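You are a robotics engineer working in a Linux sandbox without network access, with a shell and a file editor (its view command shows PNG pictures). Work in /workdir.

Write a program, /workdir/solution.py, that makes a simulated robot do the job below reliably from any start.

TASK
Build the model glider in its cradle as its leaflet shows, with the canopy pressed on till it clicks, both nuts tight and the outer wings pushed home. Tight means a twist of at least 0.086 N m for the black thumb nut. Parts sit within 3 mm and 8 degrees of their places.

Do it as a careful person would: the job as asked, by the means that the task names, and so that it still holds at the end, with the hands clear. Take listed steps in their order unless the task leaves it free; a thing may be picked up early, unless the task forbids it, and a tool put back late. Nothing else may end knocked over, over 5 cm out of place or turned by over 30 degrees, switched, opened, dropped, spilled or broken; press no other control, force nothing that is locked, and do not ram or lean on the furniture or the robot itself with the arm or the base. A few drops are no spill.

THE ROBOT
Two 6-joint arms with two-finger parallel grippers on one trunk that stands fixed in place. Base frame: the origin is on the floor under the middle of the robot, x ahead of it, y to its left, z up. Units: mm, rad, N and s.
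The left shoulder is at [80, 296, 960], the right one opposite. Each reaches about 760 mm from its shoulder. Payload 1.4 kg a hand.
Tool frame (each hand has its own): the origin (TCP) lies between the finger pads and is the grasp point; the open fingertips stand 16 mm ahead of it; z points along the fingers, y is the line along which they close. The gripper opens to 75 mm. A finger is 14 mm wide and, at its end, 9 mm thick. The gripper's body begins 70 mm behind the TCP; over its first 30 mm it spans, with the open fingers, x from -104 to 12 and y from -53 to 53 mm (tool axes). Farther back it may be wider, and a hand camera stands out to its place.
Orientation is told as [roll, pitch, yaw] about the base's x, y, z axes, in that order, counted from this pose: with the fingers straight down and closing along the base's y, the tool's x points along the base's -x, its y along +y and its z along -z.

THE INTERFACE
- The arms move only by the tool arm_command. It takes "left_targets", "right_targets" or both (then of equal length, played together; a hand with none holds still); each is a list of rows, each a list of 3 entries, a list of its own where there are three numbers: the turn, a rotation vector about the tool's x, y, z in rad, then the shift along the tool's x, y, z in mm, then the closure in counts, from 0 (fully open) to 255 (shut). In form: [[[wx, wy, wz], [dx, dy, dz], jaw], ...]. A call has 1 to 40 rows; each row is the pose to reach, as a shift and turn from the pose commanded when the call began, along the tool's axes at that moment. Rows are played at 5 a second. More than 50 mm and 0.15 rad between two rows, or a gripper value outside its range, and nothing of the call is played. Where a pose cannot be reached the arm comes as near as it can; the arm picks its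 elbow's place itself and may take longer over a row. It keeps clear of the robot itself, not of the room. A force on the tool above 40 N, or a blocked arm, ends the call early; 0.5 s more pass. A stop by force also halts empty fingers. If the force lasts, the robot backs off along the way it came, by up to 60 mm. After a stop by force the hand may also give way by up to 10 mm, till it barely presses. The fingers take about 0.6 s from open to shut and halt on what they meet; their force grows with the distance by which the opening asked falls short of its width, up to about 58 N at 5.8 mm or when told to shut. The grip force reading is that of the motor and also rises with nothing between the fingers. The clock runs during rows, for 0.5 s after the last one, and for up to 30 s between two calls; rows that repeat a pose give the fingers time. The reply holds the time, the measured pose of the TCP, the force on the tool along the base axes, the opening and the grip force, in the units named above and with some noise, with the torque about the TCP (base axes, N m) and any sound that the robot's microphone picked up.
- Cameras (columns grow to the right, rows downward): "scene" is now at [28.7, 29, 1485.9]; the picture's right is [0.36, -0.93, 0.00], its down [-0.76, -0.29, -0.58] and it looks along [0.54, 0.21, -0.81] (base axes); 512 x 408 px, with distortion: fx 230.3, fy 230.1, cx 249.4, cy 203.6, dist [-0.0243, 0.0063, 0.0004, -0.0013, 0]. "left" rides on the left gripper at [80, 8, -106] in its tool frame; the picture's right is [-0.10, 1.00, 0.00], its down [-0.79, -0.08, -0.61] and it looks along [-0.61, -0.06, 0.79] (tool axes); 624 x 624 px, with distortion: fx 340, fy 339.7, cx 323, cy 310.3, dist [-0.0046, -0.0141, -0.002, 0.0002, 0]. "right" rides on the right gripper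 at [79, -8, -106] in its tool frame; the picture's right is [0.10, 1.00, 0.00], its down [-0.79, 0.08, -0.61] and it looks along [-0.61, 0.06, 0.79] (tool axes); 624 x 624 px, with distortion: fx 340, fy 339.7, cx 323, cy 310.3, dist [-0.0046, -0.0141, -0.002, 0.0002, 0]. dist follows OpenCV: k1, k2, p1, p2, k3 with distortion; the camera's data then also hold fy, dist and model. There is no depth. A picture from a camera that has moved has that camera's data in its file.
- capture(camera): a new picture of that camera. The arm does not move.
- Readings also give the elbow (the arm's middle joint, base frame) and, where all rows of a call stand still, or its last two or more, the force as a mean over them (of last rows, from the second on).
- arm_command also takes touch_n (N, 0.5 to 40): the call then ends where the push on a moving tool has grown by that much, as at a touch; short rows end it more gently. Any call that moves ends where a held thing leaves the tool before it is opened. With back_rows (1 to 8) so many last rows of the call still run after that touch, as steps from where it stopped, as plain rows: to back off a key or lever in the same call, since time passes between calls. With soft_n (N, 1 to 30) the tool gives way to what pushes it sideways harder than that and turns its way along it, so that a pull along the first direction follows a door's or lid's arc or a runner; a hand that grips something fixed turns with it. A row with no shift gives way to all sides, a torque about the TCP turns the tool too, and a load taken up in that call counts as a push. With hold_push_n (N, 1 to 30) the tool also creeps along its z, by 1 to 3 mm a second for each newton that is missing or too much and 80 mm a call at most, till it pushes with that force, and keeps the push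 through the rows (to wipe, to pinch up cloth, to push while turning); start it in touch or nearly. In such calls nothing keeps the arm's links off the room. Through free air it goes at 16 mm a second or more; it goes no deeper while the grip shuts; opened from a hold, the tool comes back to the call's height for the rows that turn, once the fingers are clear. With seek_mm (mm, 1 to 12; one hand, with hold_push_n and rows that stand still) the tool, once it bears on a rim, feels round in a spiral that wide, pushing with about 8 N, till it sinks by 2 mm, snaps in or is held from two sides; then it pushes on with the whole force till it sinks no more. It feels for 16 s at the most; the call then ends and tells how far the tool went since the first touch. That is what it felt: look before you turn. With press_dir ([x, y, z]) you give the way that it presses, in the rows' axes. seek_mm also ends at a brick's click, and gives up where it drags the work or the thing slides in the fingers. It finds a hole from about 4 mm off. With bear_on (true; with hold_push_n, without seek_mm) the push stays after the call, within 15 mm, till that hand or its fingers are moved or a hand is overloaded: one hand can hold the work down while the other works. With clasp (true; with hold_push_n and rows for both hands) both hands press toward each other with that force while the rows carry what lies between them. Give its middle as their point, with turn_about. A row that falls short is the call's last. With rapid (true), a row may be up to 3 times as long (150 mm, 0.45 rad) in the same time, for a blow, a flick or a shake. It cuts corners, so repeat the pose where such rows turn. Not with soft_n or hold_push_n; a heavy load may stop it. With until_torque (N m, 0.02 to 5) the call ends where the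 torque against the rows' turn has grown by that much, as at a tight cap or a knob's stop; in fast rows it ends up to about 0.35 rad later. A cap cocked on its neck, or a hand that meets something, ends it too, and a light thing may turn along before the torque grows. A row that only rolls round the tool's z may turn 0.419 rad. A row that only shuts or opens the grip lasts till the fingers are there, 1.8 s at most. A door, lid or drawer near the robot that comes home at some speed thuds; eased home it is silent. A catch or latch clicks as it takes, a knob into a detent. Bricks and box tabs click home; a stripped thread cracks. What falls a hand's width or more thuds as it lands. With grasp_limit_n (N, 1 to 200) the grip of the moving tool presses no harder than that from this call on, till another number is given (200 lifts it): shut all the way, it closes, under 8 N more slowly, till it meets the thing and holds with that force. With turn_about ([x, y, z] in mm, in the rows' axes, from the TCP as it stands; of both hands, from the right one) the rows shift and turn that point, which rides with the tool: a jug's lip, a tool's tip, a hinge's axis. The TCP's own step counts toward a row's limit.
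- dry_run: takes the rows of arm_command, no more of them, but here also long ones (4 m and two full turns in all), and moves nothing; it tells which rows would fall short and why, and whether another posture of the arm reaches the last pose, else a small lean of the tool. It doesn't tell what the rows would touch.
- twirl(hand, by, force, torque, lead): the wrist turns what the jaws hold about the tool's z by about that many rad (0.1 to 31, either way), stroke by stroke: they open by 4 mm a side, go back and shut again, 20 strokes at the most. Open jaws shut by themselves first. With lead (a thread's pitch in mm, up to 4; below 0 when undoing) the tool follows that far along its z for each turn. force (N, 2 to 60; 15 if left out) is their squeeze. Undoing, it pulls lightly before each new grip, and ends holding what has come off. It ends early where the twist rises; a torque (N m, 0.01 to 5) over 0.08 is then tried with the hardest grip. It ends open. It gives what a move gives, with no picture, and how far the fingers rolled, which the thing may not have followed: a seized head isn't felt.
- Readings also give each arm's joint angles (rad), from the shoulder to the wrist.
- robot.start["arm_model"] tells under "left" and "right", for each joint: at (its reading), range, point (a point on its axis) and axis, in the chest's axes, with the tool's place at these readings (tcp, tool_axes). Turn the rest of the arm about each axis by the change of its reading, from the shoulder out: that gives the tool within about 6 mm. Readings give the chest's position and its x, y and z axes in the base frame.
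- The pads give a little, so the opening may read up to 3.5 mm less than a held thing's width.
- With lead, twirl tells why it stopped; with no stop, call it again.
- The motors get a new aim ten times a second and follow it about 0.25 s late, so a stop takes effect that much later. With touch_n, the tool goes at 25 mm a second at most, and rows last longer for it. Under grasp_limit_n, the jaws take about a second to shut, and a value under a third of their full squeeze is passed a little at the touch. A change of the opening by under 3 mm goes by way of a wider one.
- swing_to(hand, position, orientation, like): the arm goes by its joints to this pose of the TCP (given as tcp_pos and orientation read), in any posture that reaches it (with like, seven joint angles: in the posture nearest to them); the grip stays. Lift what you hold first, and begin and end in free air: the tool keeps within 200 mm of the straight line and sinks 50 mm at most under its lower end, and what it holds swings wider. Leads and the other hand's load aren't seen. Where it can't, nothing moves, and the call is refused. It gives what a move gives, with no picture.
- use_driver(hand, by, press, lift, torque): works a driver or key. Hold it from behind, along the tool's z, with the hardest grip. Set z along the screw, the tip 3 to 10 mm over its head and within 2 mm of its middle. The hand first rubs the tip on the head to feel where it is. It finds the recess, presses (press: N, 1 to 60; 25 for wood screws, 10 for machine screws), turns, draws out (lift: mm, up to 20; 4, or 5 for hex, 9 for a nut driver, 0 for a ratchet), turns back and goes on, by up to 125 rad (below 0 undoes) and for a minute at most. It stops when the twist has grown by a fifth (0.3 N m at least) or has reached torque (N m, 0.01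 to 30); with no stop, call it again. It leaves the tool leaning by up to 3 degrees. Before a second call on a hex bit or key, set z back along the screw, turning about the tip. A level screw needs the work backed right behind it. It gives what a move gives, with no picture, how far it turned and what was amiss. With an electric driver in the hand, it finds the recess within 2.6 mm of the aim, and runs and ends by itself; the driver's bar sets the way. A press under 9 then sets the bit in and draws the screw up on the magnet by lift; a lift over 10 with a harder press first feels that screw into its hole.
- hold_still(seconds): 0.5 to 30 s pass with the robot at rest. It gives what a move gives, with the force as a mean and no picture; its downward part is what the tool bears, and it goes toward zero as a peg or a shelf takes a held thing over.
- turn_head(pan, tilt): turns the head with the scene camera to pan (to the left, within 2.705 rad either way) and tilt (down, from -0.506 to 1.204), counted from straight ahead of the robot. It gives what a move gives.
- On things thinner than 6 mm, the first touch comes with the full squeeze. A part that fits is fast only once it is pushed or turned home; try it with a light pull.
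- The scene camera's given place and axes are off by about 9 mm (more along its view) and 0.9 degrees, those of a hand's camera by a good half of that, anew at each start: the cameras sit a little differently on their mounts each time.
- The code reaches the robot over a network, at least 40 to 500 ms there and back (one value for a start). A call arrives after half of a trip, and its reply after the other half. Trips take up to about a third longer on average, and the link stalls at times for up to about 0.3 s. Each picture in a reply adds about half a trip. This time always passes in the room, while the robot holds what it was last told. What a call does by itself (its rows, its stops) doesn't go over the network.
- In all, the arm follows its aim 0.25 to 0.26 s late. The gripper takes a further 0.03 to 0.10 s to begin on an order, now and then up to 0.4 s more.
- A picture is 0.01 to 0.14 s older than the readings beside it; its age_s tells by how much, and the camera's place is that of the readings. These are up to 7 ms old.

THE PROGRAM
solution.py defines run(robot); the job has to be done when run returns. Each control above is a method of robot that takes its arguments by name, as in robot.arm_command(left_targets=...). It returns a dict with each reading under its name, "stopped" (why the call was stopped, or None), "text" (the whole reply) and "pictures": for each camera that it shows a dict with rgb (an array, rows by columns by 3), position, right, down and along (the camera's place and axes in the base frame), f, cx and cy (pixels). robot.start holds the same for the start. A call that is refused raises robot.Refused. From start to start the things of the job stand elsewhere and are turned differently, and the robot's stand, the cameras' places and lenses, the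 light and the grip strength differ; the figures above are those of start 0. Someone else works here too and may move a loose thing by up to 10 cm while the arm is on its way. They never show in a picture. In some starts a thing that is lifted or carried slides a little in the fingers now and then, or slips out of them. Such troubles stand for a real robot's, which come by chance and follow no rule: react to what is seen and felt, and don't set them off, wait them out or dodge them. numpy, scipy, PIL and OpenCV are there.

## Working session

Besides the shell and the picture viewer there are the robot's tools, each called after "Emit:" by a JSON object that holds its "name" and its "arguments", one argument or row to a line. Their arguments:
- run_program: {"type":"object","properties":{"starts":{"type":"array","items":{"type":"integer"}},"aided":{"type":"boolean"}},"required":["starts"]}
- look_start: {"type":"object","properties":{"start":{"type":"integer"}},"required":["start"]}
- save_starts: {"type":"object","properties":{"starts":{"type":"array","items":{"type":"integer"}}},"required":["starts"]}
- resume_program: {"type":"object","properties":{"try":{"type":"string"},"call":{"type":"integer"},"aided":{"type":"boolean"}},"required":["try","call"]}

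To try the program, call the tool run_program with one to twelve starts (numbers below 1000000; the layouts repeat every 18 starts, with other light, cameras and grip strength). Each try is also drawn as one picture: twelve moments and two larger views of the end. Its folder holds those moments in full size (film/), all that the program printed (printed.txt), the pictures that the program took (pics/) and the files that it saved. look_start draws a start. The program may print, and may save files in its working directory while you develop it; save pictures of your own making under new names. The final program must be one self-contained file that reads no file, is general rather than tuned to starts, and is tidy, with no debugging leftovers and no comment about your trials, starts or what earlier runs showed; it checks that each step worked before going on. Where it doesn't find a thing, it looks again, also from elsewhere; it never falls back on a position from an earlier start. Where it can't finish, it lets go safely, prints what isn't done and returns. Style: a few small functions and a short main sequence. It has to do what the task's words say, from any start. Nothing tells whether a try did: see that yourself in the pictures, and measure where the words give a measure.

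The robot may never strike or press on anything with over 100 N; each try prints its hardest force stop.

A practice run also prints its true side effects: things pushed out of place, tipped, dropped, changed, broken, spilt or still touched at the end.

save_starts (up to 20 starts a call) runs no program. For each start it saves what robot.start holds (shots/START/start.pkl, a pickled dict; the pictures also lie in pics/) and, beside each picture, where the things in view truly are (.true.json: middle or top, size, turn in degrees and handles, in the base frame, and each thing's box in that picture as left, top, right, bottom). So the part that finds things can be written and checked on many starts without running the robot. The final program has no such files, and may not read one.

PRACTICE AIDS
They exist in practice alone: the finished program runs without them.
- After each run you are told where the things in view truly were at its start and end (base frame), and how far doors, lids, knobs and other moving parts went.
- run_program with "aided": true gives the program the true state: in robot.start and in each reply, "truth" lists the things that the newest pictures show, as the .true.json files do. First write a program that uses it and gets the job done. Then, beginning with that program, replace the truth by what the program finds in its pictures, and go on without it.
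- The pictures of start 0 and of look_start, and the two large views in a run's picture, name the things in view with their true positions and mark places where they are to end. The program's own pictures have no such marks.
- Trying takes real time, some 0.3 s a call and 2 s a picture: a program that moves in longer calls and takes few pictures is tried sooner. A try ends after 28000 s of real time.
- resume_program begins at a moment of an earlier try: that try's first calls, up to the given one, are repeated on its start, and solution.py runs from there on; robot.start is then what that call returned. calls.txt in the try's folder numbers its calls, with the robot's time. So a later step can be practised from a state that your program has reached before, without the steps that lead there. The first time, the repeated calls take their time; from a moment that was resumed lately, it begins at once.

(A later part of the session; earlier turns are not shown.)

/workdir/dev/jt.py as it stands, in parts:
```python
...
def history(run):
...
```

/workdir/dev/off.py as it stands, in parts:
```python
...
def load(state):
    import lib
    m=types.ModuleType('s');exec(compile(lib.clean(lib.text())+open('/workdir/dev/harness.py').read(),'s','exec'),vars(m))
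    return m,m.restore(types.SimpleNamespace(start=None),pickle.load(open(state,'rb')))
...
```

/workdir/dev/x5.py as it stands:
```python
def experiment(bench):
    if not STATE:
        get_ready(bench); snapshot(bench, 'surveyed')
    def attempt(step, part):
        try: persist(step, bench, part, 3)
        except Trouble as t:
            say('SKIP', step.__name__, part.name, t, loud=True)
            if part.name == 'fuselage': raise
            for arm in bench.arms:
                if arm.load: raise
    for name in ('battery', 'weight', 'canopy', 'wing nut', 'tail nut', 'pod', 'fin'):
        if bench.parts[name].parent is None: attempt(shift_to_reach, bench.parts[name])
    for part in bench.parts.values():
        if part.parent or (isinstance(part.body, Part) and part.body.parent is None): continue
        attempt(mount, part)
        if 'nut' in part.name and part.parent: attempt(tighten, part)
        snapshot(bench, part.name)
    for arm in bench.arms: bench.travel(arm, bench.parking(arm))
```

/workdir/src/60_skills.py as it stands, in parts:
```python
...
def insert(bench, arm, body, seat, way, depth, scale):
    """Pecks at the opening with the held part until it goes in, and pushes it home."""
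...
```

```bash
cd /workdir; cat dev/jt.py dev/logs.py dev/plot.py | head -90
```

```text
"""joint-level command/reading history of dev runs"""
import sys,pickle,re,numpy as np; sys.path.insert(0,'/workdir/dev')
import lib
from scipy.spatial.transform import Rotation as R
L=lib.load(40)
def history(run):
    D=pickle.load(open('/workdir/runs/%s/log.pkl'%run,'rb'))['log'];cmd={};last={};out=[]
    for l in D:
        rep=l['rep'];Q={}
        for h,s in(('left',1),('right',-1)):
            if h+'_tcp_pos' in rep: Q[h]=L.pose(np.array(rep[h+'_tcp_pos'])-(60,300*s,960),R.from_euler('xyz',rep[h+'_orientation']).as_matrix()@L.DOWN)
        if l['name']=='swing_to':
            h=l['kw']['hand'];s=1 if h=='left' else -1
            cmd[h]=L.pose(np.array(l['kw']['position'])-(60,300*s,960),R.from_euler('xyz',l['kw']['orientation']).as_matrix()@L.DOWN)
        if l['name']=='arm_command':
            h='left' if 'left_targets' in l['kw'] else 'right';rows=l['kw'][h+'_targets']
            if h in cmd:
                a0=cmd[h];path=[L.inverse(a0@L.from_step(np.r_[r[1],r[0]])) for r in rows];cmd[h]=a0@L.from_step(np.r_[rows[-1][1],rows[-1][0]])
                if rep.get('stopped'): cmd[h]=Q[h]
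                elif h in last: out.append(dict(n=l['n'],h=h,a0=L.inverse(a0),a1=path[-1],path=np.array(path),q0=L.inverse(last[h]),q1=L.inverse(Q[h]),F=np.array(rep[h+'_wrist_force']),jaw=rows[-1][2],qr=rep.get(h+'_joint angles'),t=rep['time']))
        last.update(Q)
    return out
if __name__=='__main__':
    import cv2
    H=[x for s in (14,0,12,5,9) for x in history('018_start%d'%s)];print(len(H))
    pickle.dump(H,open('/tmp/H.pkl','wb'))
    H=[x for x in H if abs(x['a1']-x['a0']).max()<0.05 and np.linalg.norm(x['F'])<5]
    ims=[]
    for j in range(6):
        im=np.full((420,420,3),255,'u1');S=10
        for k in range(-20,21,5):
            cv2.line(im,(210+k*S,0),(210+k*S,420),(225,225,225) if k else (120,120,120));cv2.line(im,(0,210+k*S),(420,210+k*S),(225,225,225) if k else (120,120,120))
        for x in H:
            d=(x['a1'][j]-x['q0'][j])*1000;m=(x['q1'][j]-x['q0'][j])*1000
            cv2.circle(im,(int(210+d*S),int(210-m*S)),1,(200,0,0) if x['h']=='left' else (0,0,220),-1)
        cv2.putText(im,'J%d  x: aim-q0  y: q1-q0 (5 mrad grid)'%(j+1),(5,15),0,.45,(0,0,0));ims.append(im)
    cv2.imwrite('/tmp/m1.png',np.vstack([np.hstack(ims[:3]),np.hstack(ims[3:])]))
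"""pictures and fits of dev runs"""
import sys,pickle,glob,cv2,numpy as np
sys.path.insert(0,'/workdir/dev')
import lib
from geo import save
def fits(run):
    run='/workdir/runs/'+run;D=pickle.load(open(run+'/log.pkl','rb'))
    P={int(f.split('/')[-1].split('_')[0]):f for f in glob.glob(run+'/pics/*.png')}
    shots=[l for l in D['log'] if l['pics']];files=[P[k] for k in sorted(P) if k>0][-len(shots):]
    S={l['n']:(f,list(l['pics'].values())[0]) for l,f in zip(shots,files)}
    for f in D['fits']: f['file'],f['shot']=S[f['call']]
    return D['fits']
def picture(L,f):
    p=L.Picture(dict(f['shot'],rgb=cv2.imread(f['file'])[...,::-1].copy()),f['camera']);p.free=np.unpackbits(f['free'])[:p.free.size].reshape(p.free.shape).copy();return p
def ortho(p,T,O,u,v,ur,vr,s=6,grid=10,label=''):
    A,B=np.meshgrid(np.arange(ur[0],ur[1],1/s),np.arange(vr[1],vr[0],-1/s))
    X=np.array(O)+A[...,None]*np.array(u)+B[...,None]*np.array(v)
    im=cv2.remap(p.rgb.astype('u1'),p.project(X@T[:3,:3].T+T[:3,3]).astype('f4'),None,cv2.INTER_CUBIC)
    for a in range(int(np.ceil(ur[0]/grid))*grid,int(ur[1]),grid):
        x=int(round((a-ur[0])*s));cv2.putText(im,str(a),(x-10,im.shape[0]-4),0,0.38,(0,255,255))
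        for b in range(int(np.ceil(vr[0]/grid))*grid,int(vr[1]),grid): cv2.drawMarker(im,(x,int(round((vr[1]-b)*s))),(255,0,255),cv2.MARKER_CROSS,4)
    for b in range(int(np.ceil(vr[0]/grid))*grid,int(vr[1]),grid): cv2.putText(im,str(b),(0,int((vr[1]-b)*s)+4),0,0.38,(0,255,255))
    cv2.putText(im,label,(30,12),0,0.45,(255,255,0));return im
import numpy as np, cv2
COL=[(200,0,0),(0,150,0),(0,0,220),(200,120,0),(150,0,150),(0,150,150),(90,90,90),(0,0,0)]
def plot(series,w=500,h=260,title='',dots=False,ylim=None):
    im=np.full((h,w,3),255,'u1')
    X=np.concatenate([np.asarray(s[0],float) for s in series]);Y=np.concatenate([np.asarray(s[1],float) for s in series])
    x0,x1=X.min(),X.max();y0,y1=ylim or (Y.min(),Y.max()); y1+=1e-9;x1+=1e-9
    f=lambda x,y:(int(40+(x-x0)/(x1-x0)*(w-50)),int(h-20-(y-y0)/(y1-y0)*(h-40)))
    for y in np.linspace(y0,y1,5): cv2.line(im,f(x0,y),f(x1,y),(225,225,225));cv2.putText(im,'%.3g'%y,(0,f(x0,y)[1]),0,0.35,(0,0,0))
    for x in np.linspace(x0,x1,5): cv2.putText(im,'%.3g'%x,(f(x,y0)[0]-12,h-5),0,0.35,(0,0,0))
    if y0<0<y1: cv2.line(im,f(x0,0),f(x1,0),(160,160,160))
    for i,(x,y) in enumerate(series):
        P=[f(a,b) for a,b in zip(x,y)]
        for k,p in enumerate(P):
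            cv2.circle(im,p,2,COL[i%8],-1)
            if k and not dots: cv2.line(im,P[k-1],p,COL[i%8])
    cv2.putText(im,title,(50,12),0,0.45,(0,0,0));return im
def grid(ims,cols,out):
    ims=list(ims)
    while len(ims)%cols: ims.append(np.zeros_like(ims[0]))
    cv2.imwrite(out,np.vstack([np.hstack(ims[i:i+cols]) for i in range(0,len(ims),cols)])[...,::-1])
```

```bash
cd /workdir; export OMP_NUM_THREADS=1; cat > /tmp/j1.py <<'E'
import sys; sys.path.insert(0,'/workdir/dev')
import jt,numpy as np,pickle
L=jt.L
np.set_printoptions(precision=1,suppress=True,linewidth=150)
for s in (14,0,12,5,3):
  H=jt.history('021_start%d'%s)
  for h in('left','right'):
    out='%2d %5s'%(s,h)
    for j in range(6):
        rows=[]
        for x in H:
            if x['h']!=h or len(x['path'])<6: continue
            P=np.vstack([x['a0'],x['path']])[:,j]
            d=P[-1]-P[-3]
            if abs(d)>0.03 and (P[-1]-P[-2])*d>0: rows.append((np.sign(d),(x['a1']-x['q1'])[j]*1000))
        r=np.array(rows)
        if len(r)<4 or (r[:,0]>0).sum()<2 or (r[:,0]<0).sum()<2: out+=' |      -        ';continue
        p,m=r[r[:,0]>0,1],r[r[:,0]<0,1]
        out+=' |%5.1f %5.1f s%3.1f'%(np.median(p),np.median(m),1.48*np.median(abs(np.r_[p-np.median(p),m-np.median(m)])))
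    print(out)
E
python3 /tmp/j1.py
```

```text
14  left |  2.8  -2.9 s2.6 |  6.1  -5.8 s3.7 |  6.6   4.6 s3.5 | -0.5  -2.5 s7.0 |  4.0  -3.0 s1.9 |  4.7  -2.6 s1.9
14 right |  4.0  -4.5 s3.2 |  8.4  -2.5 s6.4 | -0.8  -8.1 s7.2 |  6.4  -3.5 s2.3 | 10.6  -5.1 s0.6 |  7.3  -6.1 s2.0
 0  left |  3.2  -3.2 s4.5 |  2.8  -9.1 s7.6 |  9.4  -3.5 s13.9 |  5.7  -9.7 s9.8 |  6.8  -4.6 s2.5 |  5.7  -4.4 s4.9
 0 right |  1.8  -6.4 s5.1 |  1.4  -5.1 s6.4 |  0.9  -2.7 s10.3 |  7.4  -0.9 s6.6 |  4.0  -7.4 s1.4 |  7.9  -5.1 s3.4
12  left |  3.5  -3.2 s2.3 |  8.4  -8.6 s7.3 |  5.1  -4.0 s5.4 |  2.7  -3.6 s5.3 |  2.0  -6.5 s2.9 |  3.1  -5.5 s3.7
12 right |  4.2  -4.0 s3.7 |  8.9  -3.2 s5.5 | -2.3 -11.9 s4.3 |  5.9  -1.0 s5.2 |  4.6  -6.9 s1.1 |  6.8  -9.6 s3.6
 5  left |  2.5  -2.2 s3.8 |  6.4  -6.3 s6.2 |  3.6  -4.4 s5.9 |  3.9  -5.0 s5.5 |  2.9  -1.9 s0.5 |  6.7  -3.5 s1.8
 5 right |  6.2  -5.3 s3.5 |  1.9  -5.9 s5.1 |  8.0 -10.1 s4.0 |  5.2  -8.1 s4.6 |  2.6  -7.2 s0.9 |  2.9  -5.8 s3.7
 3  left |  1.3  -2.7 s4.9 |  8.1  -1.5 s6.2 |  2.1 -14.9 s11.4 | 13.2  -4.5 s7.1 |  3.5  -3.2 s0.9 |  4.4 -10.6 s2.5
 3 right |  4.1  -3.7 s3.9 |  6.8  -4.4 s7.5 |  1.7 -15.7 s7.4 |  7.5  -2.2 s5.5 |  3.4  -0.9 s3.8 |  6.5  -1.9 s5.9
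```

```bash
cd /workdir; for d in runs/01[1-9]* runs/02*; do n=$(grep -c 'left the tool' $d/notes.txt 2>/dev/null); t=$(grep -c ' shut [0-9]' $d/notes.txt 2>/dev/null); echo -n "$(basename $d):$n/$t  "; done; echo; grep -h -B3 -A1 'left the tool' runs/01[1-8]*/notes.txt | cut -c1-210 | head -40; grep -h 'thud' runs/0*/notes.txt | cut -c1-160 | head
```

```text
011_start14:0/0  012_start14:0/0  013_start14:0/0  014_start14:0/0  015_start14:0/14  016_start14:1/25  017_start14:1/25  018_start0:0/2  018_start12:0/5  018_start14:0/10  018_start3:0/0  018_start5:5/5  018_start9:0/1  019_start5:0/0  020_start5:0/0  021_start0:0/16  021_start10:0/0  021_start12:2/21  021_start14:0/11  021_start3:0/11  021_start4:0/0  021_start5:0/13  021_start8:0/5  
559 open r z823.9 err [2.2 -1.6 -1.6] rot [-0.2 0.1 0.4] lag [-2.3 1.6 -0.5] F [-0 -0 0] T [-0.01 -0.03 0.02] dj [4 -10 22 -9 1 -13] w26.5
561  s r z826.2 err [0.6 -0.4 0.2] rot [-0.1 0.2 0.2] lag [-3.6 2.0 -1.2] F [1 1 0] T [-0.02 0.02 0.01] dj [3 -13 31 -19 11 -2] w26.5
562 shut 30 r z825.4 err [0.1 -0.6 -0.0] rot [-0.1 0.2 0.4] lag [-3.1 2.3 -0.4] F [-5 -1 0] T [-0.02 -0.06 0.01] dj [3 -12 25 -16 10 -7] w16.8
563   >> arm_command stopped in row 19 (right hand): the held thing left the tool; the commanded pose is now the measured one | stopped in row 19 (right hand): the held thing left the tool; the commanded pose i
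563 turned 9.2 r z828.0 err [13.0 -4.5 2.5] rot [-0.5 -2.6 34.1] lag [-2.9 2.3 -0.8] F [3 3 0] T [-0.02 0.04 -0.03] dj [3 -12 25 -16 10 -7] w0.0
--
523 turned 6.21 r z845.5 err [2.7 -1.9 0.8] rot [-0.3 -0.5 107.3] lag [0.0 0.0 0.0] F [-0 -0 0] T [0.05 -0.10 -0.06] dj [0 0 0 0 0 0] w15.9
525 back r z845.3 err [0.5 -0.1 0.6] rot [-0.1 0.1 -0.1] lag [-0.6 0.1 1.4] F [0 -0 0] T [-0.02 0.02 -0.03] dj [1 -6 3 0 1 1] w27.0
526 shut 200 r z845.5 err [0.2 -0.4 0.8] rot [-0.2 0.1 -0.1] lag [-0.3 0.4 1.3] F [-0 -1 -0] T [0.04 -0.01 -0.01] dj [0 -5 3 -1 2 0] w16.5
528   >> arm_command stopped in row 7 (right hand): the held thing left the tool; the commanded pose is now the measured one | stopped in row 7 (right hand): the held thing left the tool; the commanded pose is 
528 turned 6.58 r z846.3 err [16.0 0.2 1.6] rot [0.2 -3.8 -0.1] lag [0.0 0.0 0.0] F [1 0 0] T [0.03 0.01 -0.04] dj [0 0 0 0 0 0] w0.1
--
572 adv 16.2 l z851.1 err [0.4 -0.3 16.2] rot [-0.2 -0.1 0.1] lag [-1.9 -0.0 -4.1] F [1 0 2] T [0.04 0.02 0.01] dj [0 8 5 -3 -5 1] w54.7
573 adv 13.3 l z848.2 err [-0.2 0.3 13.3] rot [-0.1 0.2 0.2] lag [-2.1 -0.3 -3.3] F [3 -0 0] T [0.04 0.04 0.02] dj [-2 7 3 1 -2 -2] w54.4
574 adv 11.6 l z846.5 err [-0.8 -0.5 11.6] rot [-0.0 0.2 -0.4] lag [-1.8 0.3 -3.7] F [-2 0 0] T [-0.04 -0.02 0.03] dj [-1 6 6 -4 -0 4] w54.4
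575   >> arm_command stopped in row 4 (left hand): the held thing left the tool; the commanded pose is now the measured one | stopped in row 4 (left hand): the held thing left the tool; the commanded pose is no
575 TROUBLE wing centre the left arm was stopped: stopped in row 4 (left hand): the held thing left the tool; the commanded pose is now the measured one !!
576   >> arm_command stopped in row 1 (left hand): the held thing left the tool; the commanded pose is now the measured one | stopped in row 1 (left hand): the held thing left the tool; the commanded pose is no
576 SKIP mount wing centre the left arm was stopped: stopped in row 1 (left hand): the held thing left the tool; the commanded pose is now the measured one !!
576 ent(restore(robot, pickle.loads(base64.b64decode(STATE))) if STATE else Bench(robot))
--
    ~~~~~~~~^^^^^^^^^^^^^^
  File "solution.py", line 707, in play
    raise Trouble(f'the {self.name} arm was stopped: {reply["stopped"] or "out of reach"}')
<run_path>.Trouble: the left arm was stopped: stopped in row 1 (left hand): the held thing left the tool; the commanded pose is now the measured one
 !!
```

```bash
cd /workdir; grep -B6 -A3 'left the tool' runs/021_start12/notes.txt | cut -c1-190 | head -24; echo; grep -B8 'left the tool' runs/018_start5/notes.txt | cut -c1-170 | head -24; ls runs/011_start14 runs/021_start12 | head -40
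```

```text
1424 poise r z773.6 err [-1.1 -1.4 -0.9] rot [-0.1 -0.0 0.1] lag [-0.2 1.3 -3.1] F [1 -1 3] T [-0.13 0.08 0.11] dj [3 10 -4 -2 2 -4] w63.6
1425 poise r z773.6 err [-0.7 -1.8 -0.8] rot [-0.1 0.1 -0.0] lag [0.1 2.6 -2.6] F [-2 0 1] T [0.00 -0.01 0.01] dj [5 9 -5 -3 3 -7] w63.6
1426 poise r z773.7 err [1.2 -0.8 -0.7] rot [-0.2 -0.2 -0.0] lag [-1.3 2.9 -2.0] F [0 0 1] T [-0.05 0.05 0.03] dj [5 7 -1 -1 6 -6] w63.6
1427 poise r z773.5 err [-0.1 -1.9 -0.9] rot [-0.0 0.1 0.0] lag [-1.0 4.5 -1.4] F [-2 0 2] T [-0.09 0.02 0.02] dj [9 5 -0 -3 5 -10] w63.6
1428 shut 56.0 r z773.9 err [-0.7 0.4 -0.5] rot [0.1 -0.0 0.2] lag [-0.4 2.3 -1.8] F [1 -0 2] T [-0.08 0.06 0.04] dj [5 6 -2 -1 2 -10] w54.8
1429 lift r z779.0 err [-2.2 -0.5 -2.9] rot [-0.1 0.5 -0.0] lag [2.7 2.9 5.3] F [0 -1 -0] T [0.01 -0.05 0.07] dj [5 -8 -7 4 3 -11] w54.8
1430   >> arm_command stopped in row 5 (right hand): the held thing left the tool; the commanded pose is now the measured one | stopped in row 5 (right hand): the held thing left the tool; t
1430 TROUBLE red wing the right arm was stopped: stopped in row 5 (right hand): the held thing left the tool; the commanded pose is now the measured one !!
1431 open r z806.1  lag [0.0 -0.2 -0.0] F [0 -1 -1] T [-0.03 -0.03 0.02] dj [-0 0 -0 0 -0 1] w11.1
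1432 lift r z813.6 err [-0.5 -0.8 -0.5] rot [-0.0 0.2 -0.1] lag [1.0 0.6 3.1] F [-1 0 -1] T [0.02 -0.03 -0.04] dj [1 -5 -4 4 0 0] w11.1
1433 lift r z836.2 err [-0.8 0.3 0.1] rot [0.0 0.0 -0.0] lag [1.9 0.4 4.4] F [1 -0 -1] T [-0.02 -0.02 0.03] dj [1 -5 -11 8 0 1] w11.1

568  s l z855.7 err [0.1 -0.0 -0.2] rot [-0.1 -0.0 -0.1] lag [0.0 -0.3 -0.6] F [1 -1 0] T [-0.03 0.03 0.00] dj [-4 1 1 -3 8 6] w54.7
568 settled l z855.7 err [0.1 -0.0 -0.2] rot [-0.1 -0.0 -0.1] lag [0.0 -0.3 -0.6] F [1 -1 0] T [-0.03 0.03 0.00] dj [-4 1 1 -3 8 6] w54.7
569 adv 19.4 l z854.3 err [-0.1 0.3 19.4] rot [0.4 0.0 0.0] lag [-0.2 -0.6 -1.1] F [-2 1 -1] T [-0.02 0.01 -0.03] dj [-2 1 4 -7 1 5] w54.7
570 adv 18.5 l z853.3 err [0.2 0.0 18.5] rot [0.2 -0.2 0.0] lag [-0.9 -0.5 -2.3] F [1 -1 1] T [0.02 0.03 0.00] dj [-0 4 4 -5 -3 4] w54.7
571 adv 17.2 l z852.0 err [-0.3 0.1 17.2] rot [0.3 -0.1 0.1] lag [-1.0 -0.5 -3.0] F [-1 0 -0] T [0.04 0.00 -0.01] dj [1 5 5 -6 -8 1] w54.7
572 adv 16.2 l z851.1 err [0.4 -0.3 16.2] rot [-0.2 -0.1 0.1] lag [-1.9 -0.0 -4.1] F [1 0 2] T [0.04 0.02 0.01] dj [0 8 5 -3 -5 1] w54.7
573 adv 13.3 l z848.2 err [-0.2 0.3 13.3] rot [-0.1 0.2 0.2] lag [-2.1 -0.3 -3.3] F [3 -0 0] T [0.04 0.04 0.02] dj [-2 7 3 1 -2 -2] w54.4
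574 adv 11.6 l z846.5 err [-0.8 -0.5 11.6] rot [-0.0 0.2 -0.4] lag [-1.8 0.3 -3.7] F [-2 0 0] T [-0.04 -0.02 0.03] dj [-1 6 6 -4 -0 4] w54.4
575   >> arm_command stopped in row 4 (left hand): the held thing left the tool; the commanded pose is now the measured one | stopped in row 4 (left hand): the held thing
575 TROUBLE wing centre the left arm was stopped: stopped in row 4 (left hand): the held thing left the tool; the commanded pose is now the measured one !!
576   >> arm_command stopped in row 1 (left hand): the held thing left the tool; the commanded pose is now the measured one | stopped in row 1 (left hand): the held thing
576 SKIP mount wing centre the left arm was stopped: stopped in row 1 (left hand): the held thing left the tool; the commanded pose is now the measured one !!
--
  File "solution.py", line 1387, in persist
    free_hands(bench, part, origin)
    ~~~~~~~~~~^^^^^^^^^^^^^^^^^^^^^
  File "solution.py", line 1367, in free_hands
    arm.play([arm.joints])
    ~~~~~~~~^^^^^^^^^^^^^^
  File "solution.py", line 707, in play
    raise Trouble(f'the {self.name} arm was stopped: {reply["stopped"] or "out of reach"}')
<run_path>.Trouble: the left arm was stopped: stopped in row 1 (left hand): the held thing left the tool; the commanded pose is now the measured one
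runs/011_start14:
calls.txt
film
film.png
log.pkl
notes.txt
pics
printed.txt
solution.py
state_battery.pkl
state_canopy.pkl
state_fuselage.pkl
state_over_battery.pkl
state_over_canopy.pkl
state_over_fuselage.pkl
state_over_weight.pkl
state_weight.pkl

runs/021_start12:
calls.txt
film
film.png
log.pkl
notes.txt
pics
printed.txt
solution.py
state_battery.pkl
state_canopy.pkl
state_fin.pkl
state_fuselage.pkl
state_green_wing.pkl
state_pod.pkl
state_red_wing.pkl
state_surveyed.pkl
state_tail_nut.pkl
state_tailplane.pkl
state_weight.pkl
state_wing_centre.pkl
state_wing_nut.pkl
```

```bash
cd /workdir; export OMP_NUM_THREADS=1; python3 - <<'E'
import json
T=json.load(open('shots/3/pics/000_scene.true.json'))['things']
for t in T:
    if abs(t['centre'][1])<480 and t['centre'][0]<720: print(t['name'],t['centre'],t.get('size'),t['yaw'],t['foot_top_z'])
E
grep -E 'STOPOVER|SKIP|TROUBLE' runs/021_start3/notes.txt | cut -c1-130 | head -12; cat dev/mock.py | head -70
```

```text
white fuselage [564.0, -285.0, 783.0] [36.0, 349.0, 73.0] -85.0 [747.0, 820.0]
brass nose weight [570.0, 287.0, 752.0] [14.0, 14.0, 24.0] -75.0 [740.0, 764.0]
yellow flight battery [556.0, 383.0, 752.0] [18.0, 40.0, 24.0] 107.0 [740.0, 764.0]
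white wing centre [519.0, -110.0, 763.0] [141.0, 56.0, 10.0] -117.0 [758.0, 768.0]
orange tailplane [597.0, -149.0, 761.0] [132.0, 42.0, 6.0] -117.0 [758.0, 764.0]
grey motor pod [463.0, 328.0, 769.0] [60.0, 51.0, 58.0] -110.0 [740.0, 798.0]
blue fin [578.0, 112.0, 782.0] [6.0, 42.0, 67.0] -60.0 [749.0, 816.0]
red outer wing [396.0, -117.0, 763.0] [170.0, 56.0, 10.0] -105.0 [758.0, 768.0]
green outer wing [385.0, 185.0, 763.0] [170.0, 56.0, 10.0] -113.0 [758.0, 768.0]
blue canopy [384.0, 375.0, 751.0] [34.0, 92.0, 22.0] 171.0 [740.0, 762.0]
black thumb nut [670.0, 345.0, 745.0] [18.0, 17.0, 11.0] -67.0 [740.0, 751.0]
black thumb nut [618.0, 270.0, 745.0] [18.0, 17.0, 11.0] -47.0 [740.0, 751.0]
red wing's holder [399.0, -105.0, 749.0] [120.0, 60.0, 18.0] -105.0 [740.0, 758.0]
tailplane holder [559.0, -130.0, 749.0] [100.0, 170.0, 18.0] -117.0 [740.0, 758.0]
green wing's holder [380.0, 174.0, 749.0] [120.0, 60.0, 18.0] -113.0 [740.0, 758.0]
320 TROUBLE weight the weight is not where it was !!
330 TROUBLE weight the weight is not where it was !!
409 TROUBLE tailplane neither arm can bring the tailplane to its seat !!
409 TROUBLE tailplane neither arm can bring the tailplane to its seat !!
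409 TROUBLE tailplane neither arm can bring the tailplane to its seat !!
409 SKIP mount tailplane gave up on the tailplane !!
909 TROUBLE tail nut the tail nut does not go in !!
1225 TROUBLE fin neither arm can bring the fin to its seat !!
1225 TROUBLE fin neither arm can bring the fin to its seat !!
1225 TROUBLE fin neither arm can bring the fin to its seat !!
1225 SKIP mount fin gave up on the fin !!
"""mock.py "layouts": runs the main sequence on a contact-free, picture-free mock robot"""
import sys,time,pickle,types,traceback; sys.path.insert(0,'/workdir/dev')
import p1,numpy as np
from scipy.spatial.transform import Rotation as R
L=p1.L;L.fmt=lambda v,n=1:'['+' '.join('%.*f'%(n,x) for x in v)+']'
OUT=[]
def say(*a,loud=False):
    if a[0] in('TROUBLE','SKIP','STOPOVER') : OUT.append(' '.join(map(str,a[:4 if a[0]=='STOPOVER' else 9])))
    if a[0]=='PLAN' and float(a[3])>3.5: OUT.append(' '.join(map(str,a[1:])))
    if a[0]=='stroke': OUT.append('st %s%s'%a[1:3])
L.say=say;L.fit=lambda *a,**k:1.0;L.STATE=1
def look(s):
    s.picture=copy.copy(PIC);s.picture.camera=s.pose@s.mount;return s.picture
import copy;PIC=L.Picture(pickle.load(open("/workdir/shots/0/start.pkl","rb"))["pictures"]["left"],np.eye(4));PIC.cover=lambda t:None;PIC.free[400:]=0;L.Arm.look=look

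L.advance=lambda arm,goal,*a:arm.line_to(goal);L.FRICTION*=0
_take=L.grasp
def take(b,p,a,g): b.robot.w=g.width-1;_take(b,p,a,g);b.robot.w=16.5
L.grasp=take
class Fake:
    def __init__(s,B): s.B=B;s.cmd={a.name:a.shoulder@L.forward(a.joints) for a in B.arms};s.w=16.5;s.rows=s.calls=s.turn=0
    def arm_command(s,rapid=False,until_torque=None,**k):
        (key,rows),=k.items();h=key.split('_')[0];arm=s.B.arms[h=='right'];T0=prev=s.cmd[h];s.calls+=1;s.rows+=len(rows);stop=None
        for w,d,j in rows:
            T=T0@L.from_step(np.r_[d,w]);st=L.to_step(L.inv(prev)@T);f=3 if rapid else 1
            assert np.linalg.norm(st[:3])<50*f and np.linalg.norm(st[3:])<.15*f,'row too long'
            if L.leeway(L.inverse(L.inv(arm.shoulder)@T))<0: OUT.append('LIMIT')
            prev=T
            if until_torque:
                s.turn+=1
                if s.turn%60>56: stop='torque grew';break
        s.cmd[h]=T
        return {'text':'','stopped':stop,h+'_tcp_pos':T[:3,3],h+'_orientation':R.from_matrix(T[:3,:3]@L.DOWN).as_euler('xyz'),h+'_width':s.w if j==255 else 75*(1-j/255),h+'_wrist_force':[0]*3,h+'_ft_torque':[0]*3}
exec(open(sys.argv[2] if len(sys.argv)>2 else '/workdir/dev/x5.py').read(),vars(L))
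for s in eval(sys.argv[1]):
    B=p1.bench(s);B.robot=F=Fake(B);OUT.clear();t0=time.time()
    for a in B.arms: a.robot=F
    B.survey=lambda w:(_ for _ in ()).throw(L.Trouble('survey'))
    try: L.experiment(B)
    except Exception: OUT.append(traceback.format_exc()[-600:])
    print(s,'%.0fs %d calls'%(time.time()-t0,F.calls),' | '.join(OUT),flush=True)
```

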